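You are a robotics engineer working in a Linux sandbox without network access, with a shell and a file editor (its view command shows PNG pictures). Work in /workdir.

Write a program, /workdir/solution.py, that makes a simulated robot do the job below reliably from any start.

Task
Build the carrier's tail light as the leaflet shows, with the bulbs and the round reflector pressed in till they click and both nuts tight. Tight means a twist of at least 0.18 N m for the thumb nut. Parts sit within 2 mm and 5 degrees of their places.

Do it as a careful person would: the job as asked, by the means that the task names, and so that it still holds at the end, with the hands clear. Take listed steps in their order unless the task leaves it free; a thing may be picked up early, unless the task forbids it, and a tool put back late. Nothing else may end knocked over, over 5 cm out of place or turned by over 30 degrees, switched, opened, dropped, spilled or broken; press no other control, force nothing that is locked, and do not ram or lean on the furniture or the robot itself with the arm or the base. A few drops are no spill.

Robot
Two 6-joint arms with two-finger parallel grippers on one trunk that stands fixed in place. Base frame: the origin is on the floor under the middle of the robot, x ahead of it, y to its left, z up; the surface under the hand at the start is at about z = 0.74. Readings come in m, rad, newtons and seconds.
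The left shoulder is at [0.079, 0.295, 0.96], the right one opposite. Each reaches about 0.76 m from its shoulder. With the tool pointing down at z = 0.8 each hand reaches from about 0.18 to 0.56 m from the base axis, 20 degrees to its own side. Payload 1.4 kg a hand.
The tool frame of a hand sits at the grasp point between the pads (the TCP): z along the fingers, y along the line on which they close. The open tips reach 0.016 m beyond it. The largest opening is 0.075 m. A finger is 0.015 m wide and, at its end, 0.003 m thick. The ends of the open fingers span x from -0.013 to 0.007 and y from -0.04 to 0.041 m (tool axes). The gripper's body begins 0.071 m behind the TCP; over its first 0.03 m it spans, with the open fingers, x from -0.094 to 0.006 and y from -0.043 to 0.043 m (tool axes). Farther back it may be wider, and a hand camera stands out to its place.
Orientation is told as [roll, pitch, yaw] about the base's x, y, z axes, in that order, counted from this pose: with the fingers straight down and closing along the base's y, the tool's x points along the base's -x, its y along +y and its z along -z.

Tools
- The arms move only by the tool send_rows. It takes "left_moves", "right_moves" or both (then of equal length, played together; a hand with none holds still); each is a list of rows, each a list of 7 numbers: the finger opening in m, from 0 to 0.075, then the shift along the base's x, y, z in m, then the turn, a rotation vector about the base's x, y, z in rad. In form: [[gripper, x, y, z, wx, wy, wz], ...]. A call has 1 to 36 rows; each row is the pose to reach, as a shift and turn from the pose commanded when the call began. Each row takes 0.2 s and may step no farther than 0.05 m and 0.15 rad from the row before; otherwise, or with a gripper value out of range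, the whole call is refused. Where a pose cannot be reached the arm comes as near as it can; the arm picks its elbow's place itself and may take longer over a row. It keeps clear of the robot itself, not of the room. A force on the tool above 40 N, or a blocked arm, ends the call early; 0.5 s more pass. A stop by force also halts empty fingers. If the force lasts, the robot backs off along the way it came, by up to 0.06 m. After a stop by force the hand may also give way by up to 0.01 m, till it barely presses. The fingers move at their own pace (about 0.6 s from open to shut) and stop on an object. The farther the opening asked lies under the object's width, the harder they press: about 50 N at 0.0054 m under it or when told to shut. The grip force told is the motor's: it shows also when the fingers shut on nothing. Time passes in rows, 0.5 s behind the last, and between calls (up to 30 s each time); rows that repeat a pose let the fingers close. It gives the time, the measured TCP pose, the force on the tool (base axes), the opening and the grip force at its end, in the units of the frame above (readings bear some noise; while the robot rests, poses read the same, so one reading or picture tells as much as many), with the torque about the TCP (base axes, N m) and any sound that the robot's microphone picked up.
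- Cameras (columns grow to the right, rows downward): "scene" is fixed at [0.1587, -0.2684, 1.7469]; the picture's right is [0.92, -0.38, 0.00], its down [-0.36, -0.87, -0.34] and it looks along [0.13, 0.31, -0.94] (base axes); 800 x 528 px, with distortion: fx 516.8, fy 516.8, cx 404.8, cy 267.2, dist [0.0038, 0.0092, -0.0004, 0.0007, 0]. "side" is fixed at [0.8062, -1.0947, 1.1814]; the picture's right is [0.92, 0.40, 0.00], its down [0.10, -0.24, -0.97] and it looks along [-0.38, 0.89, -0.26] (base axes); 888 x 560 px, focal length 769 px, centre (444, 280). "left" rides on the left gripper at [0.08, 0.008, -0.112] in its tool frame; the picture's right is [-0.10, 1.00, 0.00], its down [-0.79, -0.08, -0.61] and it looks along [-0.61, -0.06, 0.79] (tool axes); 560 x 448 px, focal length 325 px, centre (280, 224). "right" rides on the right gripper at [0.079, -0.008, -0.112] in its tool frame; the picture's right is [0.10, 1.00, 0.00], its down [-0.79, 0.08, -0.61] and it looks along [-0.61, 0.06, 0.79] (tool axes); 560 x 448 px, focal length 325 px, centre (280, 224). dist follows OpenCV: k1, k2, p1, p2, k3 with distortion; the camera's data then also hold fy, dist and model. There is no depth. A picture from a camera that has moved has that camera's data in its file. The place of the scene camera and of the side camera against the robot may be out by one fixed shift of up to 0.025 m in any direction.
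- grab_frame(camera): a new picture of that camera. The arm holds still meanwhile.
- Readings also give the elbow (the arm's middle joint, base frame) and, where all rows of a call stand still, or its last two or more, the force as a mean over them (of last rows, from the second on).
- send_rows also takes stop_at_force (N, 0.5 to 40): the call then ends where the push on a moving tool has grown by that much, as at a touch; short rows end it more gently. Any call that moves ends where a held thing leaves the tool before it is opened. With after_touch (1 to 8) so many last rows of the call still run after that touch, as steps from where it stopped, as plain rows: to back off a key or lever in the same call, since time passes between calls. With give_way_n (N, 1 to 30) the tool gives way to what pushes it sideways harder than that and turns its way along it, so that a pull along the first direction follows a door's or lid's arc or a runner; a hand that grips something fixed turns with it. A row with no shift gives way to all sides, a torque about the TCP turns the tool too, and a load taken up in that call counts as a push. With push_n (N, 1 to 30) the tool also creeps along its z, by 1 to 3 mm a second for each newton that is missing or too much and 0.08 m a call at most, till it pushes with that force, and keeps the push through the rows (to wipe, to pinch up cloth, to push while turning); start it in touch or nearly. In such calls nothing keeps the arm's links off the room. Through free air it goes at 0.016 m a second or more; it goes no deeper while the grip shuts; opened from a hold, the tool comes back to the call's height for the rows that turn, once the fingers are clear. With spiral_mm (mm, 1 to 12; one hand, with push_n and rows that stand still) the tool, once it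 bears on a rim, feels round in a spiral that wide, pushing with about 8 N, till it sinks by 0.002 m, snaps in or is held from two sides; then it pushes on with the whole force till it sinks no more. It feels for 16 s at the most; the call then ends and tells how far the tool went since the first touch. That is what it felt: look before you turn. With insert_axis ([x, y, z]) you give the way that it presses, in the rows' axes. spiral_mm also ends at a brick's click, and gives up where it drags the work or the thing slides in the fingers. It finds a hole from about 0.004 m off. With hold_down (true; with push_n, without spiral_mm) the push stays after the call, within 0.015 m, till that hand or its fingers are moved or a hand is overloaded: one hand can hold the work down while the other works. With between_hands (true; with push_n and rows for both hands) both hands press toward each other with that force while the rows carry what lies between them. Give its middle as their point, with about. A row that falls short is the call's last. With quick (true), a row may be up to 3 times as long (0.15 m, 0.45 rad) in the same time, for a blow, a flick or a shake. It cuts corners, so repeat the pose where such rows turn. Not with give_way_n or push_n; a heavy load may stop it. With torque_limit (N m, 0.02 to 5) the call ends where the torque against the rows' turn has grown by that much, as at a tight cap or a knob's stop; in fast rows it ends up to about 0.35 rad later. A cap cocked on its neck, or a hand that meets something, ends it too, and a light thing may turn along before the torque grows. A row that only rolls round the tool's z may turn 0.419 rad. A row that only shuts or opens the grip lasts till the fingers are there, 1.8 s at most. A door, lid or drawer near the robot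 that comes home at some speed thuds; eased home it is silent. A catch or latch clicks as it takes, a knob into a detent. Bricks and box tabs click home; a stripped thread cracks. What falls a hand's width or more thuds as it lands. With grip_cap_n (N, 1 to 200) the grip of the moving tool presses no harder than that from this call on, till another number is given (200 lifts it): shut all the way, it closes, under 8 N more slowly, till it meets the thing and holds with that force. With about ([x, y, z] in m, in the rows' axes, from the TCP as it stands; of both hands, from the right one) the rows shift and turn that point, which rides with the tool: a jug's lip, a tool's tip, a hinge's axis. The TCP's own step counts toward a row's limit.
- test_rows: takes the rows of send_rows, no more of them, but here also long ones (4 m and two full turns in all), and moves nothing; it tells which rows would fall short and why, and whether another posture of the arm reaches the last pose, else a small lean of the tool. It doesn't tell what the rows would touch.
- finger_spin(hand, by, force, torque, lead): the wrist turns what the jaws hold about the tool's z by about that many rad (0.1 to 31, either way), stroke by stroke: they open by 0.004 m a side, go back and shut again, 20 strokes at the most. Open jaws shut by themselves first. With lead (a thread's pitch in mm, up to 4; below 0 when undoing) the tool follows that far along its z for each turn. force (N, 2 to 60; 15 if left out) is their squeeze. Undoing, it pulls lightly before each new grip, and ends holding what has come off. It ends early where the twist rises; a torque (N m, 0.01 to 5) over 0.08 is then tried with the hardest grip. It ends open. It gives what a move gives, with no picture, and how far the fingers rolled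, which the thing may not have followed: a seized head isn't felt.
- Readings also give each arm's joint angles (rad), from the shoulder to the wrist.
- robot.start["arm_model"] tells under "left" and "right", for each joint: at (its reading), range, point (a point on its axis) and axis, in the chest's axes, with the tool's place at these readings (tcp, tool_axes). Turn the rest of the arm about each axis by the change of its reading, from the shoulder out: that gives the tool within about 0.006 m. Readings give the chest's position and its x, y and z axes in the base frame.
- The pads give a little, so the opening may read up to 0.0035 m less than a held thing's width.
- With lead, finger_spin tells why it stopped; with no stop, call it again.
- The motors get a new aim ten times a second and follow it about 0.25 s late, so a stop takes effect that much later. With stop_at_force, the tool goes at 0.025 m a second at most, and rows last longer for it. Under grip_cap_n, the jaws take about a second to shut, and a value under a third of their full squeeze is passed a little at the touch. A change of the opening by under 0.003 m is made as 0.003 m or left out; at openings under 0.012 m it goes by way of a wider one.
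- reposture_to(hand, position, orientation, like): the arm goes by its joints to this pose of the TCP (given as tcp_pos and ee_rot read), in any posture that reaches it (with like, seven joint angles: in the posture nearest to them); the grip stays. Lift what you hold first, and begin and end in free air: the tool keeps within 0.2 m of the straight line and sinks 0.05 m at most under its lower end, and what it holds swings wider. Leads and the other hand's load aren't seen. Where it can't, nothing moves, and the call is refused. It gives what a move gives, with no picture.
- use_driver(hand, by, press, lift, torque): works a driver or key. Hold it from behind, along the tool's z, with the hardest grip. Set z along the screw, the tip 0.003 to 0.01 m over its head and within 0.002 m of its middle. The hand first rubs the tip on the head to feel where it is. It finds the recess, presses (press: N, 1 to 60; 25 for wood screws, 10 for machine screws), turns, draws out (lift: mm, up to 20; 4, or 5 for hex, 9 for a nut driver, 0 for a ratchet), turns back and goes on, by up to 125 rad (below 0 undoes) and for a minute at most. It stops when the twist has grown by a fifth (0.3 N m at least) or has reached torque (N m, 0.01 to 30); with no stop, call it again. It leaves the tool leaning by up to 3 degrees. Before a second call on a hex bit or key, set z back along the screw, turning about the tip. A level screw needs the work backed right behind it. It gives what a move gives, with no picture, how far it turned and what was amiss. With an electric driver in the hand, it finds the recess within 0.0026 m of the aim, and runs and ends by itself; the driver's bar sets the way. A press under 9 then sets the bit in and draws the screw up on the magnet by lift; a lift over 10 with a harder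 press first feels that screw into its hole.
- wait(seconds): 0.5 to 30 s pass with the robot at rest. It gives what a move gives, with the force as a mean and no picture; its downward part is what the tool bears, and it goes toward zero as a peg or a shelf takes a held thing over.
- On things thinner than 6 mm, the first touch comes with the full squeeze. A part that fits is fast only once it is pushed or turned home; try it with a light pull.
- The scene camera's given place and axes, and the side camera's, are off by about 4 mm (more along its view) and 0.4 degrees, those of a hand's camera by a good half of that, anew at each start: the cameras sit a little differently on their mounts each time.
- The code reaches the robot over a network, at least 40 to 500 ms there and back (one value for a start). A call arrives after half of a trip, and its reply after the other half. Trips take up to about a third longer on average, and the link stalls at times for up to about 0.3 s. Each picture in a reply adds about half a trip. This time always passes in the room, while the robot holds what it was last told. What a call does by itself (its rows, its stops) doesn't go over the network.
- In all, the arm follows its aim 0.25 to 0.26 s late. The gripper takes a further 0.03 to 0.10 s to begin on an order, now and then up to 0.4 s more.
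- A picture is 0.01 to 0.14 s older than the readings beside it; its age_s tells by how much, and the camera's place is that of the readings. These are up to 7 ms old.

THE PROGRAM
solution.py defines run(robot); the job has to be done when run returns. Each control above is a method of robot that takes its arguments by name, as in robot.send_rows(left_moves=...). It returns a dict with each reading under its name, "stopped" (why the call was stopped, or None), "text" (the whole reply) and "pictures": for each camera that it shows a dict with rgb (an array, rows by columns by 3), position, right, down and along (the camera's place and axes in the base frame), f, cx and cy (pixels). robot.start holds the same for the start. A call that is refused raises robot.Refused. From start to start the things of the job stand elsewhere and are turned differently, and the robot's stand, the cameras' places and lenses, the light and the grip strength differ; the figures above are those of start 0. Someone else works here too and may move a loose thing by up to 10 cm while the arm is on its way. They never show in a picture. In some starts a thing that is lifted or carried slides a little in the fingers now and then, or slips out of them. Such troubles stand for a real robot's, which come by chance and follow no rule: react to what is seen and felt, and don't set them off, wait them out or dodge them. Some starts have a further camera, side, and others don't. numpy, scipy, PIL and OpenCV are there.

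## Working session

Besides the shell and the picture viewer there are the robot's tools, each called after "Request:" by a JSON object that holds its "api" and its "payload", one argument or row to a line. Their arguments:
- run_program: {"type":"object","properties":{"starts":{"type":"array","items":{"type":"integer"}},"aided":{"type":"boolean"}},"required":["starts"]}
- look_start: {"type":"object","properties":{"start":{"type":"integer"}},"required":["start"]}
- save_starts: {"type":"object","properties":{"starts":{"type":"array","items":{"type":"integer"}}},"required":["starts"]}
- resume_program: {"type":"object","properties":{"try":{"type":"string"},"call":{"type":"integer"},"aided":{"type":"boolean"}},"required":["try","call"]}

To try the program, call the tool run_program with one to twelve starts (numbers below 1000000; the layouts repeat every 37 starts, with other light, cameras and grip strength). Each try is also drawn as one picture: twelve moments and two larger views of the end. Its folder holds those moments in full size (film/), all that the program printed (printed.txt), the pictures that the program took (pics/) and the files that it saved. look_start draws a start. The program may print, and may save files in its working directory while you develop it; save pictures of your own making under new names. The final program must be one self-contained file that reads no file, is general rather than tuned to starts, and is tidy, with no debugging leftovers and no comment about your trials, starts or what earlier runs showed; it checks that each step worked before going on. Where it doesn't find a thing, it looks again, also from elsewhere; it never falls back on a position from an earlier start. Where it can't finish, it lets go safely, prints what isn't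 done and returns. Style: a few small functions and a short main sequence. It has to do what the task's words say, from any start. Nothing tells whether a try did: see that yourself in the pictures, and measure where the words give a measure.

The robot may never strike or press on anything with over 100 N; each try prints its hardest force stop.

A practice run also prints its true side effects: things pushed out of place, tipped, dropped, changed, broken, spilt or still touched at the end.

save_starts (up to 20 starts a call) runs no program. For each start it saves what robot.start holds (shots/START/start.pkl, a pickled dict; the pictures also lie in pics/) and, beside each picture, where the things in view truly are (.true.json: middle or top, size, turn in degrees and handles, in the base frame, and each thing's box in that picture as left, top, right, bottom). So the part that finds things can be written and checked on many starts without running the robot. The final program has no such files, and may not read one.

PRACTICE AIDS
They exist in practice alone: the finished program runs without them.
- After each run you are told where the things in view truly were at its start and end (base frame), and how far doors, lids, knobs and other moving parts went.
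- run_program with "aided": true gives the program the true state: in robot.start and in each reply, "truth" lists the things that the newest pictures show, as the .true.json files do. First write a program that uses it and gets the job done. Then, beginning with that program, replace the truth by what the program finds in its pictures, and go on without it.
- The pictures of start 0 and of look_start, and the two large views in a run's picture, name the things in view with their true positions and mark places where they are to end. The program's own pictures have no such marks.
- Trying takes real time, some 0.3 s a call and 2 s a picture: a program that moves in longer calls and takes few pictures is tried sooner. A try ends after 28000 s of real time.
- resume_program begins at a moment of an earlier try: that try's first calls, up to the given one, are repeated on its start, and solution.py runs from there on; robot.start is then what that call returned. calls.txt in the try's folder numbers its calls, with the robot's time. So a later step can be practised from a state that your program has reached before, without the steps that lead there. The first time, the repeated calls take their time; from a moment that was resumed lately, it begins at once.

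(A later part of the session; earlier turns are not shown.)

```bash
cd /workdir && cat src/a_geometry.py src/b_models.py
```

```text
import itertools
from dataclasses import dataclass, field, replace
from functools import cached_property, lru_cache

import cv2
import numpy as np
from scipy import ndimage
from scipy.spatial.transform import Rotation

MM, DEG = 1e-3, np.pi / 180
X, Y, Z = np.eye(3)


# ------------------------------------------------------------------ poses

def norm(v):
    return np.linalg.norm(v, axis=-1)


def unit(v):
    return v / np.maximum(norm(v), 1e-12)[..., None]


def dot(a, b):
    return (a * b).sum(-1)


def angle(a, b):
    return np.arccos(np.clip(dot(a, b), -1, 1))


def shift(v):
    v = np.asarray(v, float)
    pose = np.tile(np.eye(4), v.shape[:-1] + (1, 1))
    pose[..., :3, 3] = v
    return pose


def turn(axis, by=1.0):
    v = np.multiply.outer(by, axis)
    pose = shift(0 * v)
    pose[..., :3, :3] = Rotation.from_rotvec(v).as_matrix()
    return pose


def frame(origin, axis, toward=X + 0.01 * Y):
    """The pose at origin with its z along axis and its x on the side of toward."""
    y = unit(np.cross(axis, toward + 1e-9 * Y))
    pose = shift(origin)
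    pose[:3, :3] = np.c_[np.cross(y, axis), y, axis]
    return pose


def carry(pose, points):
    return points @ np.swapaxes(pose[..., :3, :3], -1, -2) + pose[..., None, :3, 3]


def nudge(pose, step):
    """The pose shifted by step[:3] and turned about its own origin by step[3:]."""
    return shift(pose[:3, 3] + step[:3]) @ turn(step[3:]) @ shift(-pose[:3, 3]) @ pose


def between(a, b):
    """The step that nudges pose a to pose b."""
    return np.r_[b[:3, 3] - a[:3, 3], Rotation.from_matrix(b[:3, :3] @ a[:3, :3].T).as_rotvec()]


inverse = np.linalg.inv
DOWN = turn(Y, np.pi)


# ------------------------------------------------------------------ arm kinematics
# Joints: heading, upper arm's elevation, elbow bend, wrist bend, side swing, roll.

SIDES = {'left': 1, 'right': -1}
SHOULDER = np.array([0.06, 0.3, 0.96])
STEP, UPPER, FORE, DROP = 0.02, 0.264, 0.2522, 0.074
WRIST = np.array([-0.0439, 0, -0.1662])
JOINT_AXES = np.array([Z, -Y, Y, -Y, X, Z])
JOINT_MIN = np.array([-2.0, -0.45, 0.12, -0.17, -1.5, -2.05])
JOINT_MAX = np.array([2.0, 2.6, 2.75, 2.8, 1.5, 2.05])


def links(q, side):
    """The poses of the six links and, last, of the tool."""
    offsets = [SHOULDER * [1, side, 1], STEP * X, UPPER * X, FORE * X, -DROP * Z, 0 * Z]
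    local = shift(offsets) @ turn(JOINT_AXES * q[:, None])
    return np.array(list(itertools.accumulate([*local, DOWN @ shift(-WRIST)], np.matmul)))


def joints(tool, side):
    """The joint angles for tool poses; the elbow's bend is zero for those out of reach."""
    x, y, z = (tool[..., :3, k] for k in range(3))
    wrist = tool[..., :3, 3] + tool[..., :3, :3] @ WRIST - SHOULDER * [1, side, 1]
    heading = np.arctan2(wrist[..., 1], wrist[..., 0])
    c, s = np.cos(heading), np.sin(heading)
    lean = np.arctan2(c * z[..., 0] + s * z[..., 1], -z[..., 2])
    swing = np.arcsin(np.clip(c * z[..., 1] - s * z[..., 0], -1, 1))
    ahead = np.stack([np.cos(lean) * c, np.cos(lean) * s, np.sin(lean)], -1)
    roll = np.arctan2(-dot(y, ahead), -dot(x, ahead))
    out = norm(wrist[..., :2]) - STEP - DROP * np.sin(lean)
    up = wrist[..., 2] + DROP * np.cos(lean)
    bend = np.arccos(np.clip((out ** 2 + up ** 2 - UPPER ** 2 - FORE ** 2) / (2 * UPPER * FORE), -1, 1))
    rise = np.arctan2(up, out) + np.arctan2(FORE * np.sin(bend), UPPER + FORE * np.cos(bend))
    return np.stack([heading, rise, bend, lean - rise + bend, swing, roll], -1)


def joint_room(q):
    return np.minimum(q - JOINT_MIN, JOINT_MAX - q).min(-1)
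from a_geometry import *


# ------------------------------------------------------------------ what the things look like
# All places are in the board's frame: the origin lies on the floor under the middle of the
# housing, x points across the housing toward the leaflet, y along it to the left.

TABLE, BOARD, HOUSING = 0.740, 0.749, 0.7626
BOARD_X, BOARD_Y = (-0.1923, 0.1361), 0.3292
SOCKETS = 0.056 * np.arange(2, -3, -1)
STUDS = (0.168, -0.168)
SOCKET_TOP, STUD_TOP, TAB_TOP, TAB_X = 0.7804, 0.787, 0.7635, -0.057
RACKS = ((0.027, 3), (-0.028, 2))
RACK_Y, RACK_PITCH, RACK_TOP = -0.268, 0.042, 0.759


def line_edge(a, b, outward, rounding, face):
    """Edge points, one a row: place, direction, the side face's normal, the rounding radius and,
    where the side face differs in shade from the top, its height."""
    a, b = np.array(a), np.array(b)
    count = max(2, int(norm(b - a) / (5 * MM)))
    points = a + np.outer(np.arange(count) + 0.5, b - a) / count - rounding * (outward + Z)
    return np.c_[points, np.tile([*unit(b - a), *outward, rounding, face], (count, 1))]


def ring_edge(x, y, z, radius, face=0.0):
    """The top edge of a boss or, with a radius below zero, of a hole."""
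    count = int(8 + abs(radius) / MM)
    around = (np.arange(count) + 0.5) * 2 * np.pi / count
    out = np.c_[np.cos(around), np.sin(around), 0 * around]
    return np.c_[[x, y, z] + radius * out, np.cross(Z, out), out, 0 * around, 0 * around + face]


def box_edges(x0, x1, y0, y1, z, face=0.0, rounding=0.0, corner=2 * MM):
    sides = [((x, y0 + corner, z), (x, y1 - corner, z), normal) for x, normal in ((x0, -X), (x1, X))]
    sides += [((x0 + corner, y, z), (x1 - corner, y, z), normal) for y, normal in ((y0, -Y), (y1, Y))]
    return np.vstack([line_edge(*side, rounding, face) for side in sides])


def block(x0, x1, y0, y1, top):
    """An upright solid as a row: middle, half sizes, turn, rounding radius, top, slope of the top."""
    return [(x0 + x1) / 2, (y0 + y1) / 2, (x1 - x0) / 2, (y1 - y0) / 2, 0, 0, top, 0]


def post(x, y, radius, top):
    return [x, y, 0, 0, 0, radius, top, 0]


def fixture():
    """The edges and the solids of the board with the housing in its cleats."""
    boxes = [(*BOARD_X, -BOARD_Y, BOARD_Y, BOARD)]
    boxes += [(x - 0.0142, x + 0.0142, RACK_Y - half, RACK_Y + half, RACK_TOP)
              for x, holes in RACKS for half in [holes * RACK_PITCH / 2 - 0.0037]]
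    for side in (1, -1):
        boxes += [(*sorted([0.034 * s, 0.0425 * s]), *sorted([0.0841 * side, 0.1575 * side]), 0.7536)
                  for s in (1, -1)]
        boxes += [(-0.0193, 0.0193, *sorted([0.187 * side, 0.1957 * side]), 0.7536)]
    housing, tab = (-0.033, 0.033, -0.186, 0.186, HOUSING), (-0.079, -0.028, -0.025, 0.025, 0.755)
    posts = [(0, y, SOCKET_TOP, 0.011) for y in SOCKETS] + [(0, y, STUD_TOP, 0.002) for y in STUDS]
    posts += [(TAB_X, 0, TAB_TOP, 0.0107), (-0.093, -0.27, 0.758, 0.01)]
    posts += [(0.0901 - 0.072 * (k // 2), 0.302 - 0.068 * (k % 2), 0.7505, 0.0104) for k in range(5)]
    holes = [(0, y, SOCKET_TOP, -0.0077) for y in SOCKETS] + [(TAB_X, 0, TAB_TOP, -0.0045)]
    holes += [(x, RACK_Y + RACK_PITCH * (k - (n - 1) / 2), RACK_TOP, -0.0077) for x, n in RACKS for k in range(n)]
    edges = [box_edges(*box, face=box[4] - BOARD or BOARD - TABLE) for box in boxes]
    edges += [box_edges(-0.1907, -0.1773, -0.055, 0.055, BOARD, face=1)]
    edges += [box_edges(*housing, 0, 3 * MM, 6 * MM), box_edges(*tab, 0, 2 * MM, 4 * MM)]
    edges += [ring_edge(x, y, z, r, face=z - BOARD + 4 * MM) for x, y, z, r in posts + holes]
    solids = [block(*box) for box in boxes + [housing, tab]] + [post(x, y, r, z) for x, y, z, r in posts]
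    return np.vstack(edges), np.array(solids)


FIXTURE_EDGES, FIXTURE_SOLIDS = fixture()
# The table, and the space that the tray of cloths and the folded shirt take beside the board.
FURNITURE = [block(-2, 2, -2, 2, TABLE), block(0.028, 0.32, 0.367, 0.8, 0.782), block(0.06, 0.3, 0.41, 0.8, 0.88),
             block(0.025, 0.38, -0.8, -0.367, 0.772)]


def silhouette(edges, eye):
    """Those edge points that show as one clear line, with their directions."""
    sight = unit(eye - edges[:, :3])
    facing = dot(sight, edges[:, 6:9])
    clear = (facing < 0) | (facing * edges[:, 10] > 0.008 * norm(eye - edges[:, :3]))
    edges, sight = edges[clear], sight[clear]
    out = unit(np.cross(edges[:, 3:6], sight))
    out *= np.sign(dot(out, edges[:, 6:9] + Z))[:, None]
    return edges[:, :3] + out * edges[:, 9:10], edges[:, 3:6]


def distance(points, solids):
    """From each point to each solid; below zero inside."""
    x, y, half_x, half_y, yaw, radius, top, slope = solids.T.astype(np.float32)
    points = points[..., None, :].astype(np.float32)
    dx, dy, c, s = points[..., 0] - x, points[..., 1] - y, np.cos(yaw), np.sin(yaw)
    u, v = abs(c * dx + s * dy) - half_x, abs(c * dy - s * dx) - half_y
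    beside = np.sqrt(np.maximum(u, 0) ** 2 + np.maximum(v, 0) ** 2) + np.minimum(np.maximum(u, v), 0) - radius
    above = (points[..., 2] - top - slope * (c * dx + s * dy)) / np.sqrt(1 + slope ** 2)
    return np.where((beside > 0) & (above > 0), np.sqrt(beside ** 2 + above ** 2), np.maximum(beside, above))


def hidden(points, eye, solids):
    """Whether a solid stands between the eye and each point."""
    sight = unit(eye - points)
    steps = np.array([2, 4, 7, 11, 16, 23, 31, 40, 52, 66]) * MM
    return (distance(points[:, None] + steps[:, None] * sight[:, None], solids) < -0.3 * MM).any((1, 2))


def ground(points):
    on_board = (BOARD_X[0] < points[..., 0]) & (points[..., 0] < BOARD_X[1]) & (abs(points[..., 1]) < BOARD_Y)
    return np.where(on_board, BOARD, TABLE)


class Shape:
    """A turned part. Its section runs from the foot round the outside to the top, as
    (radius, height) in mm, with a third number where the corner shows as a line."""

    def __init__(self, *section):
        self.section = np.array([corner[:2] for corner in section]) * MM
        self.marked = [len(corner) > 2 for corner in section]
        self.radius, self.height = self.section.max(0)
        self.inside = np.zeros((400, 400), np.uint8)
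        cv2.fillPoly(self.inside, [np.round(self.section * 4000).astype(np.int32) + [0, 1]], 1)

    @lru_cache(maxsize=None)
    def outline(self, degrees):
        """The points and directions of its lines, seen from the x side, so far off its axis."""
        eye = self.height / 2 * Z + 0.2 * (np.sin(degrees * DEG) * X + np.cos(degrees * DEG) * Z)
        runs = np.roll(self.section, -1, 0) - self.section
        normals = unit(runs[:, ::-1] * [1, -1])
        points, directions, sources = [], [], []
        for k, (r, z) in enumerate(self.section):
            ring = ring_edge(0, 0, z, r)
            before, after = (dot(eye - ring[:, :3], n[0] * ring[:, 6:9] + n[1] * Z) > 0 for n in normals[[k - 1, k]])
            convex = normals[k - 1] @ runs[k] < 0
            shows = (r > 0) & ((convex & (before != after)) | (self.marked[k] & before & after))
            points += [*ring[shows, :3]]
            directions += [*ring[shows, 3:6]]
            cosine = (r - normals[k, 1] * (eye[2] - z) / max(normals[k, 0], 1e-9)) / max(eye[0], 1e-9)
            if normals[k, 0] > 0 and abs(cosine) < 1:
                count = int(norm(runs[k]) / (3 * MM) + 0.5)
                for side, i in itertools.product((1, -1), range(count)):
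                    plane = np.array([[cosine, side * np.sqrt(1 - cosine ** 2), 0], Z])
                    points.append((self.section[k] + runs[k] * (i + 0.5) / count) @ plane)
                    directions.append(unit(runs[k]) @ plane)
            sources += [k] * (len(points) - len(sources))
        points, directions = np.array(points), np.array(directions)
        rays = points[:, None] + np.arange(1, 60, 0.7)[:, None] * MM * unit(eye - points)[:, None]
        cells = np.clip(np.stack([rays[..., 2] * 4000 + 1.5, norm(rays[..., :2]) * 4000 + 1.5]), 0, 399).astype(int)
        seen = self.inside[cells[0], cells[1]].sum(1) < 3
        points, directions, sources = points[seen], directions[seen], np.array(sources)[seen]
        sight = unit(points - eye)
        normals = unit(np.cross(directions, sight))
        gaps = 0.2 * (sight[:, None] - sight)
        alike = (norm(gaps) < 3 * MM) & (abs(dot(gaps, normals)) < 1.2 * MM) & (abs(normals @ normals.T) > 0.9)
        single = ~(alike & (sources[:, None] < sources)).any(1)
        return points[single], directions[single]


SHAPES = {
    'cup': Shape((11.6, 0, 1), (14.3, 0, 1), (14.3, 7, 1), (18.1, 15, 1), (18.1, 22, 1), (16, 22, 1), (16, 15), (11.8, 7)),
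    'bulb': Shape((0, 0), (6.3, 0), (7.2, 1), (7.2, 15, 1), (9.3, 16), (9.3, 29), (7.6, 33), (4, 35.2), (0, 36)),
    'lens': Shape((21, 0, 1), (26.4, 0), (26.4, 2.7, 1), (23.6, 2.7), (22.5, 46.5, 1), (0, 48), (0, 45), (21, 45)),
    'nut': Shape((3.3, 0, 1), (7, 0, 1), (7, 8, 1), (12.2, 8, 1), (12.2, 19, 1), (3, 19, 1)),
    'reflector': Shape((0, 0), (4, 0), (4, 8), (20, 8), (20, 17, 1), (17.5, 17, 1), (0, 18)),
}


class Bezel:
    """The flat frame; its own x runs across it and its origin is in the middle of its underside."""
    width, length, height, radius = 0.058, 0.3666, 0.009, 0.185
    edges = np.vstack([box_edges(-width / 2, width / 2, -length / 2, length / 2, height, height, corner=12 * MM)]
                      + [ring_edge(0, y, 0.009, -0.0242, 0.009) for y in SOCKETS]
                      + [ring_edge(0, y, 0.009, -0.0033, 0.009) for y in STUDS])


class Leaflet:
    """The leaning sheet; its origin is in the middle of its foot."""
    width, length, height, radius = 0.15, 0.42, 0.258, 0.25
    edges = box_edges(0, 0.298, -0.21, 0.21, 0, face=1)
    edges[:, :9] = (edges[:, :9].reshape(-1, 3) @ turn(Y, -60 * DEG)[:3, :3].T).reshape(-1, 9)


SHAPES.update(bezel=Bezel(), leaflet=Leaflet())


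@dataclass(eq=False)
class Part:
    kind: str
    pose: np.ndarray
    colour: str = ''
    seated: bool = False

    @property
    def shape(self):
        return SHAPES[self.kind]

    @property
    def axis(self):
        return self.pose[:3, 2]

    @property
    def middle(self):
        return self.pose[:3, 3] + self.axis * self.shape.height / 2

    def at(self, pose):
        return replace(self, pose=pose)

    def lines(self, eye):
        if self.kind in ('bezel', 'leaflet'):
            pose = self.pose
            points, directions = silhouette(self.shape.edges, carry(inverse(pose), eye)[0])
        else:
            pose = frame(self.pose[:3, 3], self.axis, eye - self.middle)
            points, directions = self.shape.outline(2 * round(angle(unit(eye - self.middle), self.axis) / DEG / 2))
        return carry(pose, points), directions @ pose[:3, :3].T

    def balls(self):
        """Points on its skin, as balls of no size."""
        if self.kind == 'bezel':
            points = self.shape.edges[::6, :3] * [1, 1, 0]
        else:
            rims = self.shape.section[cv2.convexHull(self.shape.section.astype(np.float32), returnPoints=False)[:, 0]]
            points = np.vstack([ring_edge(0, 0, z, r)[::3, :3] for r, z in rims if r])
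        return np.c_[carry(self.pose, points), np.zeros(len(points))]

    def solid(self):
        shape, (x, y, z) = self.shape, self.middle
        yaw = np.arctan2(*self.pose[1::-1, 0])
        if self.kind == 'bezel':
            return [x, y, shape.width / 2, shape.length / 2, yaw, 0, z + shape.height / 2, 0]
        if self.kind == 'leaflet':
            x, y, _ = carry(self.pose, shape.width / 2 * X)[0]
            return [x, y, shape.width / 2, shape.length / 2, yaw, 0, z, shape.height / shape.width]
        flat = norm(self.axis[:2])
        top = self.pose[2, 3] + (shape.section @ [flat, self.axis[2]]).max()
        length = max(flat * shape.height / 2 - 0.4 * flat * shape.radius, 0)
        return [x, y, length, 0, np.arctan2(*self.axis[1::-1]), shape.radius, top, 0]


# The finger by its height along the tool: z, x of its back edge, thickness (mm).
FINGER = np.array([(16, -6, 3), (11, -11, 3.7), (5, -17, 5), (-3, -24, 7), (-12, -32, 9.5), (-25, -43, 13),
                   (-40, -56, 18), (-56, -88, 24), (-71, -94, 27)]) * MM


def finger_points(opening, side):
    return np.array([(x, side * (opening / 2 + y), z) for z, back, thick in FINGER
                     for x in np.linspace(back, 7 * MM, 3) for y in (0, thick)])


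BODY_POINTS = np.array(list(itertools.product(np.linspace(-94, 6, 4), np.linspace(-43, 43, 4), (-71, -101)))) * MM


def hand_balls(opening):
    """The hand as balls (x, y, z, radius) in the tool's frame."""
    skin = np.vstack([finger_points(opening, 1), finger_points(opening, -1), BODY_POINTS])
    camera = [(87, 0, -123, 27)] + [(x, 0, -125, 12) for x in (15, 35, 55)]
    wrist = [(-44, 0, -125, 34), (-44, 0, -170, 45), (-80, 0, -175, 40), (-44, 0, -215, 45)]
    return np.vstack([np.c_[skin, np.zeros(len(skin))], np.array(camera + wrist) * MM])
```

```bash
cd /workdir && cat src/e_arm.py src/h_skills.py
```

```text
from d_finding import *


# ------------------------------------------------------------------ one arm, calibrated as it goes

WIDE = 0.075
# How the true joint angles differ from their readings: joint, cause, expected size and its spread (mrad).
JOINT_ERRORS = [(1, 'zero', 3, 4), (2, 'zero', 1.5, 3), (3, 'zero', 0, 45), (4, 'zero', 0, 35), (5, 'zero', 0, 45),
                (1, 'load', 1.0, 0.3), (2, 'load', 1.4, 0.4), (3, 'load', 5.7, 1.5), (4, 'load', 0.6, 0.4),
                (3, 'slack', 2.3, 0.8), (4, 'slack', 2.8, 0.8), (3, 'angle', -0.8, 1), (4, 'angle', -2.3, 1),
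                (0, 'way', -1.9, 0.5), (4, 'way', -1, 0.4), *((joint, 'here', 0, 1.2) for joint in range(6))]
FIRST_DOUBT = np.diag(np.r_[18, 18, 6, 6, 8, 15, 2.5, 2.5, 3, 3, 3, 3, [error[3] for error in JOINT_ERRORS]] * MM) ** 2
JOINT_NOISE = np.array([0.9, 0.6, 0.6, 0.7, 0.7, 0.7]) * MM
FRICTION = np.array([3.0, 6.0, 6.0, 3.5, 2.5, 3.0]) * MM
GIVE = np.array([12.5, 13.5, 14, 105, 101, 100]) * MM  # rad for each N m on a joint


class Trouble(Exception):
    """A step did not go as meant."""


class Arm:
    """Knows where its tool truly is. Its unknowns (the place of its shoulder, its camera's mount,
    the errors of its joints) are learnt from each picture of the board by a Kalman filter."""

    def __init__(self, robot, name):
        self.robot, self.name, self.side = robot, name, SIDES[name]
        self.base = np.eye(4)
        self.reply, self.opening = robot.start, WIDE
        self.mount = inverse(self.reading()) @ camera_pose(robot.start['pictures'][name])
        self.errors = np.r_[0, 0, 0, 0, -20, 0, np.zeros(6), [error[2] for error in JOINT_ERRORS]] * MM
        self.doubt = FIRST_DOUBT
        self.q = self.aim = joints(self.reading(), self.side)
        self.way = np.zeros(6)

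    def read(self, what):
        return np.array(self.reply[f'{self.name}_{what}'])

    def reading(self):
        roll, pitch, yaw = self.read('ee_rot')
        return shift(self.read('tcp_pos')) @ turn(Z, yaw) @ turn(Y, pitch) @ turn(X, roll) @ DOWN

    def _causes(self, q):
        """How much each of the joint errors turns each joint."""
        poses = links(q, self.side)
        places, axes = poses[:6, :3, 3], np.einsum('kij,kj->ki', poses[:6, :3, :3], JOINT_AXES)
        masses = [(1, 1.0, places[1:3].mean(0)), (2, 0.8, places[2:4].mean(0)), (3, 0.4, places[4]),
                  (5, 0.8, carry(poses[6], np.array([-0.044, 0, -0.11]))[0])]
        load = sum(dot(np.cross(at - places, -9.8 * kg * Z), axes) * (np.arange(6) <= link) for link, kg, at in masses)
        causes = dict(zero=np.ones(6), here=np.ones(6), load=load, slack=np.tanh(10 * load), angle=q, way=self.way)
        return np.array([np.eye(6)[joint] * causes[cause][joint] for joint, cause, _, _ in JOINT_ERRORS]).T

    def _stand(self):
        shoulder = shift(SHOULDER * [1, self.side, 1])
        return nudge(self.base @ shoulder, self.errors[:6]) @ inverse(shoulder)

    def _links(self):
        return self._stand() @ links(self.q + self._causes(self.q) @ self.errors[12:], self.side)

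    def tool(self):
        return self._links()[6]

    def predict(self, path):
        """Where the tool truly is at these joint readings."""
        error = self._causes(path[-1]) @ self.errors[12:]
        return self._stand() @ np.array([links(q + error, self.side)[6] for q in path])

    def camera(self):
        """The camera's pose in the tool's frame."""
        return nudge(self.mount, self.errors[6:12])

    def solve(self, tools):
        """The joint readings at which the tool has these poses; for many at once, to a degree or so."""
        true = joints(inverse(self._stand()) @ tools, self.side)
        q = true - self._causes(self.q) @ self.errors[12:]
        if q.ndim == 1:
            q = true - self._causes(q) @ self.errors[12:]
        q[..., 2] *= true[..., 2] > 0
        return q

    def look(self, solids, held=None):
        """A picture with its camera's true pose; view.located tells whether the board confirmed it."""
        poses = self._links()
        tool, prior = poses[6], poses[6] @ self.camera()
        view = View(self.robot.grab_frame(camera=self.name)['pictures'][self.name], prior)
        width = self.read('grip_width')
        for points in (finger_points(width, 1), finger_points(width, -1), BODY_POINTS + 10 * MM * Z):
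            view.blot(view.open, carry(tool, points), 5)
        past_hand = view.open.copy()
        if held:
            view.blot(view.open, held.at(tool @ held.pose).lines(view.eye)[0], 5)

        def spins(axes, about):
            return np.c_[np.cross(axes, view.eye - about), axes].T

        by_joint = spins(np.einsum('kij,kj->ki', poses[:6, :3, :3], JOINT_AXES), poses[:6, :3, 3])
        by_mount = np.kron(np.eye(2), tool[:3, :3])
        effect = np.c_[np.eye(6)[:, :3], spins(np.eye(3), poses[0, :3, 3]), by_mount, by_joint @ self._causes(self.q)]
        noise = (by_joint * JOINT_NOISE ** 2) @ by_joint.T + doubt_of(0.3, 0.05)
        for known in (self.doubt, self.doubt + 0.15 * FIRST_DOUBT):
            doubt = effect @ known @ effect.T + noise
            spread = locate_camera(view, doubt, solids)
            view.located = spread is not None
            if view.located:
                gain = known @ effect.T @ inverse(doubt)
                self.errors = self.errors + gain @ between(prior, view.pose)
                self.doubt = known - gain @ (doubt - spread) @ gain.T
                break
        view.open, view.tool = past_hand, view.pose @ inverse(self.camera())
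        return view

    def note(self, reply):
        """Takes in the readings after a call."""
        self.reply, before = reply, self.q
        self.q = joints(self.reading(), self.side)
        self.way = np.clip(self.way + (self.q - before) / (3 * MM), -1, 1)
        kept = np.r_[np.ones(len(self.errors) - 6), np.full(6, np.exp(-abs(self.q - before).max() / 0.3))]
        self.errors, self.doubt = kept * self.errors, np.outer(kept, kept) * self.doubt + (1 - kept ** 2) * FIRST_DOUBT
        return reply

    def send(self, path, **options):
        """Aims the joints at each row of path in turn. Gives all that the robot told."""
        aims, told = [self.aim], ''
        for q in path:
            step = between(*(links(end, self.side)[6] for end in (aims[-1], q)))
            aims += [*np.linspace(aims[-1], q, int(max(norm(step[:3]) / 0.047, norm(step[3:]) / 0.14)) + 2)[1:]]
        for first in range(0, len(aims) - 1, 36):
            now, *poses = (links(q, self.side)[6] for q in aims[first:first + 37])
            rows = [[self.opening, *map(float, between(now, pose))] for pose in poses]
            reply = self.note(self.robot.send_rows(**{f'{self.name}_moves': rows}, **options))
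            self.aim, told = aims[first + len(rows)], told + reply['text']
            if reply['stopped']:
                self.aim = self.q
                raise Trouble(reply['stopped'])
        return told

    def follow(self, stops, pace=1.0, **options):
        """Takes the joints through the stops, aiming a little ahead of them against friction."""
        stops = np.array([self.q, *stops])
        dense = np.vstack([np.linspace(a, b, 12, endpoint=False) for a, b in zip(stops, stops[1:])] + [stops[-1]])
        tools = [links(q, self.side)[6] for q in dense]
        steps = np.array([between(a, b) for a, b in zip(tools, tools[1:])])
        sizes = [norm(steps[:, :3]) / 0.04, norm(steps[:, 3:]) / 0.125, abs(np.diff(dense, axis=0)).max(1) / 0.14]
        rows = np.r_[0, np.cumsum(np.max(sizes, 0) / pace + 1e-9)]
        marks = np.linspace(0, rows[-1], int(rows[-1]) + 2)
        path = np.array([np.interp(marks, rows, joint) for joint in dense.T]).T
        return self.send(path[1:] + FRICTION * np.tanh(np.diff(path, axis=0) * len(path) / (3 * MM)), **options)

    def fly(self, stops):
        """Follows the stops through free air and comes to rest, where the joints lie close to their aim."""
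        self.follow(stops)
        for _ in range(4):
            before = self.q
            if abs(self.aim - before).max() > 0.025:
                self.note(self.robot.wait(seconds=0.5))
            if abs(self.q - before).max() < 0.004:
                break
        self.aim = self.q + np.clip(self.aim - self.q, -1.5 * FRICTION, 1.5 * FRICTION)

    def place(self, point):
        return carry(self.tool(), point)[0]

    def slide(self, step, pace=0.15):
        """Shifts the tool slowly in a straight line."""
        return self.follow([self.solve(shift(step * part) @ self.tool()) for part in (0.5, 1)], pace)

    def _levers(self, point):
        """How a point of the hand shifts as each joint turns."""
        poses = self._links()
        return np.cross(np.einsum('kij,kj->ki', poses[:6, :3, :3], JOINT_AXES), carry(poses[6], point) - poses[:6, :3, 3])

    def centre(self, point, target):
        """Brings a point of the hand right over the target, by the wrist alone, which has the least friction."""
        for _ in range(4):
            miss = (target - self.place(point))[:2]
            if norm(miss) < 0.45 * MM:
                break
            step, aim = np.linalg.solve(self._levers(point)[3:5, :2].T, miss), self.aim.copy()
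            ahead = self.q[3:5] + FRICTION[3:5] * np.sign(step)
            from_aim = np.where((aim[3:5] - ahead) * step > 0, aim[3:5], ahead)
            aim[3:5] = np.where(abs(step) > MM, from_aim + np.clip(step, -0.03, 0.03), aim[3:5])
            self.send([aim])

    def press(self, tool, point, force):
        """Lets a point of the hand push down with this force, without drifting from that pose."""
        aim = self.solve(tool) - GIVE * self._levers(point)[:, 2] * force
        return self.send([*np.linspace(self.aim, aim, int(abs(aim - self.aim).max() / 0.025) + 2)[1:], aim])

    def grip(self, opening, **options):
        self.opening = float(np.clip(opening, 0, WIDE))
        self.send([self.aim] * 2, **options)
        return float(self.read('grip_width'))
from g_planning import *


# ------------------------------------------------------------------ taking, setting down and seating a part

GRIPS = {'cup': 20, 'bulb': 200, 'lens': 20, 'nut': 20, 'reflector': 200, 'bezel': 200}
# How far above its seat a part is clear of all that it goes over or into, and where it meets the close fit.
ENTRIES = {'cup': (12, 11.4), 'bulb': (22, 11.4), 'lens': (29, 6.4), 'bezel': (46, 46), 'nut': (1, 0), 'reflector': (12, 8)}
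TIP = 12 * MM * Z


def opening_at(bench, tool, width, part=None):
    return min(width + 2 * GAP + np.clip(room_at(bench, tool[None], width, part)[0], 0, 9 * MM), WIDE)


def in_hand(bench, mm, degrees):
    """Looks where the held part sits between the fingers, which leave it free to shift and turn in their plane."""
    view = bench.look()
    axes = np.kron(np.eye(2), view.tool[:3, :3])
    doubt = axes @ doubt_of(np.array([mm, 0.5, mm]), np.array([0.6, degrees, 1])) @ axes.T
    seen = fit_part(bench.held.at(view.tool @ bench.held.pose), [view], doubt, bench.solids())
    bench.held = seen.at(inverse(view.tool) @ seen.pose)
    return view


def take(bench, part, way):
    arm = way.arm
    bench.use(arm)
    arm.opening = opening_at(bench, way.tool, way.width, part)
    bench.travel(shift(HOVER * Z) @ way.tool)
    view = bench.look()
    seen = fit_part(part, [view], doubt_of(np.array([1.5, 1.5, 0.3]), 0.7), bench.solids(part))
    target = carry(way.tool, TIP)[0] + seen.middle - part.middle
    arm.centre(TIP, target)
    arm.slide(target - arm.place(TIP))
    arm.centre(TIP, target)
    width = arm.grip(0, grip_cap_n=GRIPS[part.kind])
    if abs(width - way.width) > 4 * MM:
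        raise Trouble(f'the fingers missed the {part.kind}')
    bench.parts.remove(part)
    bench.held = seen.at(inverse(arm.tool()) @ seen.pose)
    bench.held.pose[1, 3] -= bench.held.middle[1]
    in_hand(bench, 1, 2)
    arm.slide(HOVER * Z, 0.3)


def hover(bench, goal, height):
    """Carries the held part to that height over the goal, and sees how it sits in the hand."""
    arm, held = bench.arm, bench.held
    tools = stances(goal.pose, held.pose, spins_of(goal))
    costs = efforts(bench, held, tools[None], np.array([arm.read('grip_width')]))[bench.arms.index(arm), 0]
    tool = shift(height * Z) @ tools[costs.argmin()]
    bench.travel(tool)
    in_hand(bench, 1, 2)


def lower(bench, target):
    """Brings the foot of the held part to the target."""
    arm, foot = bench.arm, bench.held.pose[:3, 3]
    arm.centre(foot, target)
    arm.slide(target - arm.place(foot))


def let_go(bench):
    arm = bench.arm
    part, bench.held = bench.held.at(arm.tool() @ bench.held.pose), None
    arm.grip(opening_at(bench, arm.tool(), float(arm.read('grip_width'))))
    bench.parts.append(part)
    arm.slide(HOVER * Z, 0.3)
    return part


def set_down(bench, goal):
    hover(bench, goal, 20 * MM)
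    lower(bench, goal.pose[:3, 3] - 1.5 * MM * Z)
    return let_go(bench)


def insert(bench, seat):
    clear, mouth = np.array(ENTRIES[seat.kind]) * MM
    place = seat.pose[:3, 3]
    hover(bench, seat, clear + 12 * MM)
    lower(bench, place + (mouth + 3 * MM) * Z)
    in_hand(bench, 0.3, 0.5)
    lower(bench, place - 2 * MM * Z)


def press_home(bench, seat):
    arm, foot = bench.arm, bench.held.pose[:3, 3]
    tool = shift(seat.pose[:3, 3] - arm.place(foot)) @ arm.tool()
    heard = any('heard' in arm.press(tool, foot, force) for force in (10, 15, 20, 25, 30, 34))
    arm.press(shift((arm.place(foot) - seat.pose[:3, 3]) * [0, 0, 0]) @ tool, foot, 6)
    return heard
```

```bash
cd /workdir && cat src/c_vision.py src/d_finding.py
```

```text
from b_models import *


# ------------------------------------------------------------------ fitting models to pictures

class View:
    """A picture, the pose of its camera, and the pixels that nothing of the robot covers."""

    def __init__(self, picture, pose):
        self.rgb, self.f, self.pose = picture['rgb'], picture['f'], pose
        self.centre = np.array([picture['cx'], picture['cy']]) - 0.5
        if 'dist' in picture:
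            lens = np.array([[self.f, 0, self.centre[0]], [0, picture.get('fy', self.f), self.centre[1]], Z])
            plain = lens.copy()
            plain[1, 1] = self.f
            self.rgb = cv2.undistort(self.rgb, lens, np.array(picture['dist'], float), None, plain)
        self.smooth = cv2.GaussianBlur(self.rgb, (0, 0), 0.8)
        self.open = np.zeros(self.rgb.shape[:2], np.uint8)
        self.open[4:-4, 4:-4] = 1

    @property
    def eye(self):
        return self.pose[:3, 3]

    @cached_property
    def edges(self):
        return edge_maps(self, 0.3)

    @cached_property
    def broad_edges(self):
        return cv2.dilate(self.edges.astype(np.int16), np.ones((3, 3))).astype(np.int8)

    def pixels(self, points):
        seen = (points - self.eye) @ self.pose[:3, :3]
        return self.f * seen[..., :2] / np.maximum(seen[..., 2:], MM) + self.centre

    def sample(self, image, pixels):
        x, y = np.moveaxis(np.clip(pixels + 0.5, 0, np.array(image.shape[1::-1]) - 1).astype(int), -1, 0)
        return image[y, x]

    def sees(self, points):
        return self.sample(self.open, self.pixels(points)) > 0

    def blot(self, mask, points, margin):
        """Clears from the mask what lies within the points' hull, or within margin pixels of it."""
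        if len(points):
            hull = cv2.convexHull(np.clip(self.pixels(points), -3000, 3000).round().astype(np.int32))
            cv2.fillConvexPoly(mask, hull, 0)
            cv2.polylines(mask, [hull], True, 0, 2 * margin + 1)

    def project(self, points, directions):
        """The pixels of points on lines, and the unit normals of those lines in the picture."""
        pixels = self.pixels(points)
        return pixels, unit(self.pixels(points + 0.1 * MM * directions) - pixels)[:, ::-1] * [1, -1]

    def match(self, points, directions, reach):
        """For each point on a line: how many pixels off the nearest strong edge lies, how far to
        trust that, and how that distance changes as the point shifts."""
        if not len(points):
            return np.zeros(0), np.zeros(0), np.zeros((0, 3))
        pixels, normals = self.project(points, directions)
        steps = np.arange(-reach - 1.5, reach + 1.6, 0.5)
        colours = 0
        for aside in (-1.2, 0, 1.2):
            at = (pixels + aside * normals[:, ::-1] * [1, -1])[:, None] + steps[:, None] * normals[:, None]
            colours += cv2.remap(self.smooth, at.astype(np.float32), None, cv2.INTER_CUBIC) / 3
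        steps, contrast = steps[2:-2], norm(colours[:, 4:] - colours[:, :-4])
        left, middle, right = contrast[:, :-2], contrast[:, 1:-1], contrast[:, 2:]
        peaks = (middle >= left) * (middle > right) * np.sqrt(middle) * np.exp(-(steps[1:-1] / reach) ** 2)
        best = np.arange(len(points)), peaks.argmax(1)
        a, b, c = left[best], middle[best], right[best]
        offsets = steps[1:-1][best[1]] + np.clip(0.25 * (a - c) / np.minimum(a - 2 * b + c, -1e-6), -0.5, 0.5)
        seen = (points - self.eye) @ self.pose[:3, :3]
        slopes = self.f / seen[:, 2:] * np.c_[normals, -dot(normals, seen[:, :2]) / seen[:, 2]]
        return offsets, np.clip((b - 6) / 30, 0, 1) * (peaks[best] > 0), slopes @ self.pose[:3, :3].T


def adjust(prior, doubt, measure, reaches, start=None):
    """The pose that agrees best with a prior of this covariance and with the edges. measure(pose,
    reach) gives their offsets, weights and derivatives. Gives the pose, its covariance, and how much
    of the edges' length was found in place."""
    pose, firmness = prior if start is None else start, inverse(doubt)
    for reach in reaches:
        offsets, trust, slopes = measure(pose, reach)
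        step = np.zeros(6)
        for _ in range(4):
            weighted = slopes.T * trust / (1 + ((offsets - slopes @ step) / (0.35 * reach)) ** 2) / 0.5
            spread = inverse(weighted @ slopes + firmness)
            step = spread @ (weighted @ offsets + firmness @ between(pose, prior))
        pose = nudge(pose, step)
    return pose, spread, np.sqrt(trust) * (abs(offsets - slopes @ step) < 1)


def fixture_lines(view, solids):
    points, directions = silhouette(FIXTURE_EDGES, view.eye)
    seen = view.sees(points)
    seen[seen] = ~hidden(points[seen], view.eye, solids)
    return points[seen], directions[seen]


def edge_maps(view, blur):
    """For each of eight directions, how much more edge there is along it than across it (up to 100).
    All clear edges count alike, and each only along its ridge."""
    image = view.smooth.astype(np.float32)
    gx, gy = cv2.Sobel(image, -1, 1, 0) / 8, cv2.Sobel(image, -1, 0, 1) / 8
    xx, xy, yy = (cv2.transform(a * b, np.ones((1, 3))) for a, b in ((gx, gx), (gx, gy), (gy, gy)))
    faint = 4 + (cv2.blur(image.mean(2), (15, 15)) / 32) ** 2
    scale = view.open / (np.maximum(xx + yy, 2 * cv2.GaussianBlur(xx + yy, (0, 0), 2)) + faint)
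    maps = [cv2.GaussianBlur(((xx - yy) * np.cos(a) + 2 * xy * np.sin(a)) * scale, (0, 0), blur)
            for a in np.arange(8) * np.pi / 4]
    return (np.dstack(maps) * 100).astype(np.int8)


def direction_index(normals):
    return np.round(np.arctan2(normals[:, 1], normals[:, 0]) * 8 / np.pi).astype(int) % 8


def rough_cameras(view, doubt, span=48):
    """A few poses of the camera, drawn by its covariance and then panned, that put the board's edges
    near those in the picture."""
    maps = np.pad(edge_maps(view, 2.5), ((span, span), (span, span), (0, 0))).transpose(2, 0, 1).copy()
    given, options = view.pose, []
    points, directions = (rows[::2] for rows in silhouette(FIXTURE_EDGES, view.eye))
    for step in np.random.default_rng(0).multivariate_normal(np.zeros(6), 1.5 * doubt, 200):
        view.pose = nudge(given, step)
        seen = view.sees(points)
        pixels, normals = view.project(points[seen], directions[seen])
        score = np.zeros((span + 1, span + 1), np.int32)
        for (x, y), k in zip(pixels.round().astype(int), direction_index(normals)):
            score += maps[k, y:y + 2 * span + 1:2, x:x + 2 * span + 1:2]
        y, x = np.array(np.unravel_index(score.argmax(), score.shape)) * 2 - span
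        options.append((score.max(), view.pose @ turn(np.array([y, -x, 0]) / view.f / 1.1)))
    view.pose = given
    return [pose for _, pose in sorted(options, key=lambda option: -option[0])[:5]]


def locate_camera(view, doubt, solids):
    """Corrects the view's pose by the board's edges. Gives the covariance, or None if they don't fit."""
    prior = view.pose
    rough = np.trace(doubt[3:, 3:]) + np.trace(doubt[:3, :3]) / 0.25 ** 2 > 0.035 ** 2

    def measure(pose, reach):
        view.pose = pose
        points, directions = fixture_lines(view, solids)
        offsets, trust, slopes = view.match(points, directions, reach)
        return offsets, trust, -np.c_[slopes, np.cross(points - view.eye, slopes)]

    if rough:
        fits = [adjust(prior, doubt, measure, (9, 7, 5, 4, 3, 2, 2), start) for start in rough_cameras(view, doubt)]
    else:
        fits = [adjust(prior, doubt, measure, (6, 4, 3, 2))]
    pose, spread, view.found = max(fits, key=lambda fit: fit[2].sum())
    good = view.found.sum() > (100 if rough else 25) and view.found.mean() > (0.66 if rough else 0.6)
    view.pose = pose if good else prior
    return spread if good else None


def fit_part(part, views, doubt, solids=None, reaches=(5, 3, 2, 2)):
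    """The part moved to fit the views."""
    lift = shift(part.shape.height / 2 * Z)

    def measure(centre, reach):
        trial, rows = part.at(centre @ inverse(lift)), []
        for view in views:
            points, directions = trial.lines(view.eye)
            if solids is not None:
                seen = view.sees(points) & ~hidden(points, view.eye, solids)
                points, directions = points[seen], directions[seen]
            offsets, trust, slopes = view.match(points, directions, reach)
            trust *= min(1, 20 / (len(points) + 1))
            rows.append((offsets, trust, np.c_[slopes, np.cross(points - trial.middle, slopes)]))
        return map(np.concatenate, zip(*rows))

    return part.at(adjust(part.pose @ lift, doubt, measure, reaches)[0] @ inverse(lift))


def doubt_of(mm, degrees):
    return np.diag(np.r_[np.ones(3) * mm * MM, np.ones(3) * degrees * DEG] ** 2)


def camera_pose(picture):
    pose = shift(picture['position'])
    pose[:3, :3] = Rotation.from_matrix(np.c_[picture['right'], picture['down'], picture['along']]).as_matrix()
    return pose


def grid(xs, ys, z):
    return np.array(list(itertools.product(xs, ys, [z])))


def find_board(picture):
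    """The robot's base in the board's frame, from a picture of the fixed camera."""
    view = View(picture, camera_pose(picture))
    red, _, blue = np.moveaxis(view.smooth.astype(np.float32), -1, 0)
    warmth = (red - blue) / (red + blue + 20)
    wood = np.clip((warmth - np.median(warmth)) * 10, 0, 1)
    maps = edge_maps(view, 2.0) / np.float32(100)
    edges = FIXTURE_EDGES[(FIXTURE_EDGES[:, 9] > 0) | (FIXTURE_EDGES[:, 2] == BOARD)][::5]
    inside = grid((-0.17, -0.11, -0.05, 0.053), np.linspace(-0.31, 0.31, 10), BOARD)
    outside = np.vstack([grid((-0.02, 0.02, -0.21, 0.155), np.linspace(-0.17, 0.17, 7), BOARD),
                         grid(np.linspace(-0.17, 0.12, 6), (-0.345, 0.345), BOARD)])
    places, options = grid(np.arange(0.25, 0.7, 0.005), np.arange(-0.25, 0.25, 0.005), 0), []
    for spin in turn(Z, np.arange(-15, 16, 3) * DEG):
        ways = direction_index(view.project(carry(spin, edges[:, :3]) + 0.45 * X, carry(spin, edges[:, 3:6]))[1])
        cues = [(maps[..., k], point, 1) for k, point in zip(ways, edges[:, :3])]
        cues += [(wood, point, 1) for point in inside] + [(wood, point, -1) for point in outside]
        score = sum(sign * view.sample(image, view.pixels(places + carry(spin, point))) for image, point, sign in cues)
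        options.append((score.max(), shift(places[score.argmax()]) @ spin))
    return inverse(max(options, key=lambda option: option[0])[1])
from c_vision import *


# ------------------------------------------------------------------ finding the loose parts

# The tilts (degrees) at which each kind of part can rest, on the flat or across the board's edge.
RESTS = {'cup': (0, 24, 72, 180), 'bulb': (0, 90), 'lens': (0, 14, 93, 180), 'nut': (0, 60, 90, 180),
         'reflector': (0, 25, 180)}
# Kind and colour in the order of the search: their number, and the circles (height, radius) that they show.
KIT = {('lens', 'red'): (3, [(48, 22.5)]), ('lens', 'orange'): (1, [(48, 22.5)]), ('lens', 'white'): (1, [(48, 22.5)]),
       ('reflector', 'red'): (1, [(17, 19)]), ('nut', 'brass'): (2, [(17, 12)]),
       ('bulb', 'white'): (5, [(10, 9.7), (27, 9.7)]), ('cup', 'chrome'): (5, [(22, 17), (14, 14)])}


def ramp(value, low, high):
    return np.clip((value - low) / (high - low), 0, 1)


@lru_cache(maxsize=40)
def colour_cue(view, colour, radius):
    """For each pixel, how much it looks like part of a thing of this colour and size, from 0 to 1."""
    red, green, blue = np.moveaxis(view.smooth.astype(np.float32) + 5, -1, 0)
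    redness, yellowness = 1 - green / red, 1 - blue / green
    if colour == 'red':
        return ramp(redness, 0.55, 0.65)
    if colour == 'orange':
        return ramp(yellowness, 0.5, 0.65) * ramp(redness, 0.2, 0.3) * ramp(redness, 0.7, 0.6)
    if colour == 'brass':
        return ramp(yellowness - redness, 0.12, 0.25) * ramp(redness, 0.45, 0.35) * ramp(redness, -0.12, -0.04)
    if colour == 'white':
        width = np.ones(int(3 * radius * view.f / max(view.eye[2] - BOARD, 0.12)), np.uint8)
        around = cv2.morphologyEx(np.where(view.open, blue, 260), cv2.MORPH_OPEN, np.outer(width, width))
        return ramp(blue / around, 1.07, 1.27) * ramp(yellowness, 0.22, 0.15)
    return ramp(redness, 0.55, 0.45)


def resting(kind, place, tilt, heading):
    """The part with its middle over the place and its lowest point as high as the place."""
    shape, pose = SHAPES[kind], turn(Z, heading) @ turn(Y, tilt)
    pose[:3, 3] = place - pose[:3, 2] * shape.height / 2
    pose[2, 3] = place[2] + (shape.section @ [np.sin(tilt), -np.cos(tilt)]).max()
    return Part(kind, pose)


def rests(kind, place):
    """The ways in which a part may lie at the place, on each of the levels there."""
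    levels = set(ground(place + ring_edge(0, 0, 0, 12 * MM)[:, :3]))
    for level, tilt in itertools.product(levels, np.array(RESTS[kind]) * DEG):
        count = 1 + int(20 * np.sin(tilt) + 0.5)
        yield from (resting(kind, np.r_[place[:2], level], tilt, 2 * np.pi * k / count) for k in range(count))


def rest_doubt(part):
    """How far a part that was guessed so may be off: hardly in tilt if it stands square."""
    tilt = 1 if abs(part.axis[2]) > 0.995 else 5
    return doubt_of(np.array([3, 3, 0.5 + 0.4 * tilt]), np.array([tilt, tilt, 10]))


def worth(view, points):
    """How good the view is for each of these points; zero where it doesn't show them."""
    sight = view.eye - points
    return view.sees(points) * unit(sight)[..., 2] ** 2 / (norm(sight) + 0.1) ** 2


def best_views(views, place, solids, count=4):
    around = place + 15 * MM * np.array([0 * X, X, -X, Y, -Y])
    worths = [(worth(view, around) * ~hidden(around, view.eye, solids)).mean() for view in views]
    return [views[k] for k in np.argsort(worths)[::-1][:count] if worths[k] > 0.25 * max(worths)]


def likeness(part, views, offsets=np.zeros((1, 3)), solids=None, every=1):
    """How well the part's lines lie along the views' edges if it is shifted by each offset: the mean
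    (up to 1), and the sum of what each point has over chance."""
    total, count = 0, 3
    for view in views:
        points, directions = (rows[::every] for rows in part.lines(view.eye))
        shown = slice(None) if solids is None else ~hidden(points, view.eye, solids)
        pixels, normals = view.project(points[shown], directions[shown])
        moved = pixels[:, None] + view.pixels(part.middle + offsets) - view.pixels(part.middle)
        x, y = np.moveaxis(np.clip(moved + 0.5, 0, np.array(view.open.shape[::-1]) - 1).astype(int), -1, 0)
        total += (view.broad_edges if every > 1 else view.edges)[y, x, direction_index(normals)[:, None]].sum(0) / 100
        count += 0.8 * view.open[y, x].sum(0, dtype=int) + 0.2 * len(pixels)
    return total / count, total - 0.2 * count


def best_shifts(parts, views, offsets):
    """Each part shifted to where it fits the views best; the best first."""
    scores = np.array([likeness(part, views, offsets, every=2)[1] for part in parts])
    return [parts[k].at(shift(offsets[scores[k].argmax()]) @ parts[k].pose) for k in np.argsort(-scores.max(1))]


def colour_share(part, views):
    """How much of the part's coloured end has that colour in the views."""
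    size = part.shape
    core = carry(part.pose, np.vstack([ring_edge(0, 0, z * size.height, size.radius / 2)[:, :3] for z in (0.6, 0.85)]))
    shares = [view.sample(colour_cue(view, part.colour, size.radius), view.pixels(core))[view.sees(core)] for view in views]
    return np.r_[0, *shares].mean()


def belief(part, views, solids=None):
    """How sure it is that the part lies so, up to 1, and the weight of that evidence."""
    return np.ravel(likeness(part, views, solids=solids)) * ramp(colour_share(part, views), -0.1, 0.4)


def identify(kind, colour, place, views, solids, span=12 * MM):
    """The belief in, and the pose of, the part of this kind that fits best near the place."""
    views, steps = best_views(views, place, solids), np.arange(-span, span + MM, 2 * MM)
    if not views:
        return 0, None
    solids = solids[distance(place, solids) < 0.09]
    guesses = best_shifts([replace(part, colour=colour) for part in rests(kind, place)], views, grid(steps, steps, 0))
    parts = [fit_part(guess, views, rest_doubt(guess), solids, (4, 3, 2, 2)) for guess in guesses[:6]]
    best = max(parts, key=lambda part: belief(part, views, solids)[1])
    return belief(best, views, solids)[0], best


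def promise(kind, colour, places, views, known):
    """For each place, how much the views show a round thing there, of this size and colour and not yet known."""
    around = np.arange(16) * np.pi / 8
    rays, ways = np.c_[np.cos(around), np.sin(around)], np.arange(16) % 8
    circles = np.array(KIT[kind, colour][1]) * MM
    rims, cores, weights = np.zeros((3, len(circles), len(places))) + np.array([0, 0, 0.5])[:, None, None]
    for view in views:
        new = view.open.copy()
        for part in known:
            view.blot(new, part.lines(view.eye)[0], 2)
        cue = cv2.blur(colour_cue(view, colour, SHAPES[kind].radius) * new, (7, 7))
        edges = cv2.GaussianBlur(view.broad_edges.astype(np.float32) * new[..., None], (0, 0), 1.0) / 100
        for k, (height, radius) in enumerate(circles):
            seen = view.sample(new, view.pixels(places + height * Z)) > 0
            points = places[seen] + height * Z
            pixels, weight = view.pixels(points)[:, None], worth(view, points)
            spokes = rays * (radius * view.f / norm(view.eye - points))[:, None, None]
            x, y = np.moveaxis(np.clip(pixels + spokes + 0.5, 0, np.array(new.shape[::-1]) - 1).astype(int), -1, 0)
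            rims[k, seen] += weight * edges[y, x, ways].mean(1)
            cores[k, seen] += weight * view.sample(cue, pixels + spokes[:, ::4] / 2).mean(1)
            weights[k, seen] += weight
    return (np.maximum(rims, 0) * cores / weights ** 2).max(0)


def search(kind, colour, places, views, known, tries):
    """The parts of one kind and colour that may lie at the places, with the belief in each; the surest first."""
    solids = np.array([*FIXTURE_SOLIDS, *(part.solid() for part in known)])
    hope, options, found = promise(kind, colour, places, views, known), [], []
    while len(options) < tries and hope.max() > 0.02:
        place = places[hope.argmax()]
        hope[norm(places - place) < 0.6 * SHAPES[kind].radius + 0.012] = 0
        options.append(identify(kind, colour, place + 0.015 * Z, views, solids))
    for score, part in sorted(options, key=lambda option: -option[0]):
        others = np.array([other.solid() for other in known + [part for _, part in found]])
        if score > 0.15 and distance(part.middle, others).min() > 4 * MM:
            found.append((score, part))
    return found


def find_flat(kind, views, xs, ys, z, turns):
    """The leaflet or the bezel, standing at one of these places and turns, fitted to the views."""
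    options = []
    for spin in turn(Z, turns * DEG):
        places, score = grid(xs, ys, z), 0
        for view in views:
            points, directions = (rows[::4] for rows in Part(kind, shift(places.mean(0)) @ spin).lines(view.eye))
            ways = direction_index(view.project(points, directions)[1])
            score += sum(view.sample(view.broad_edges[..., k], view.pixels(places + point - places.mean(0))).astype(int)
                         for k, point in zip(ways, points))
        options.append((score.max(), shift(places[score.argmax()]) @ spin))
    guess = Part(kind, max(options, key=lambda option: option[0])[1])
    return fit_part(guess, views, doubt_of(np.array([5, 5, 1]), np.array([0.3, 0.3, 2])), FIXTURE_SOLIDS)
```

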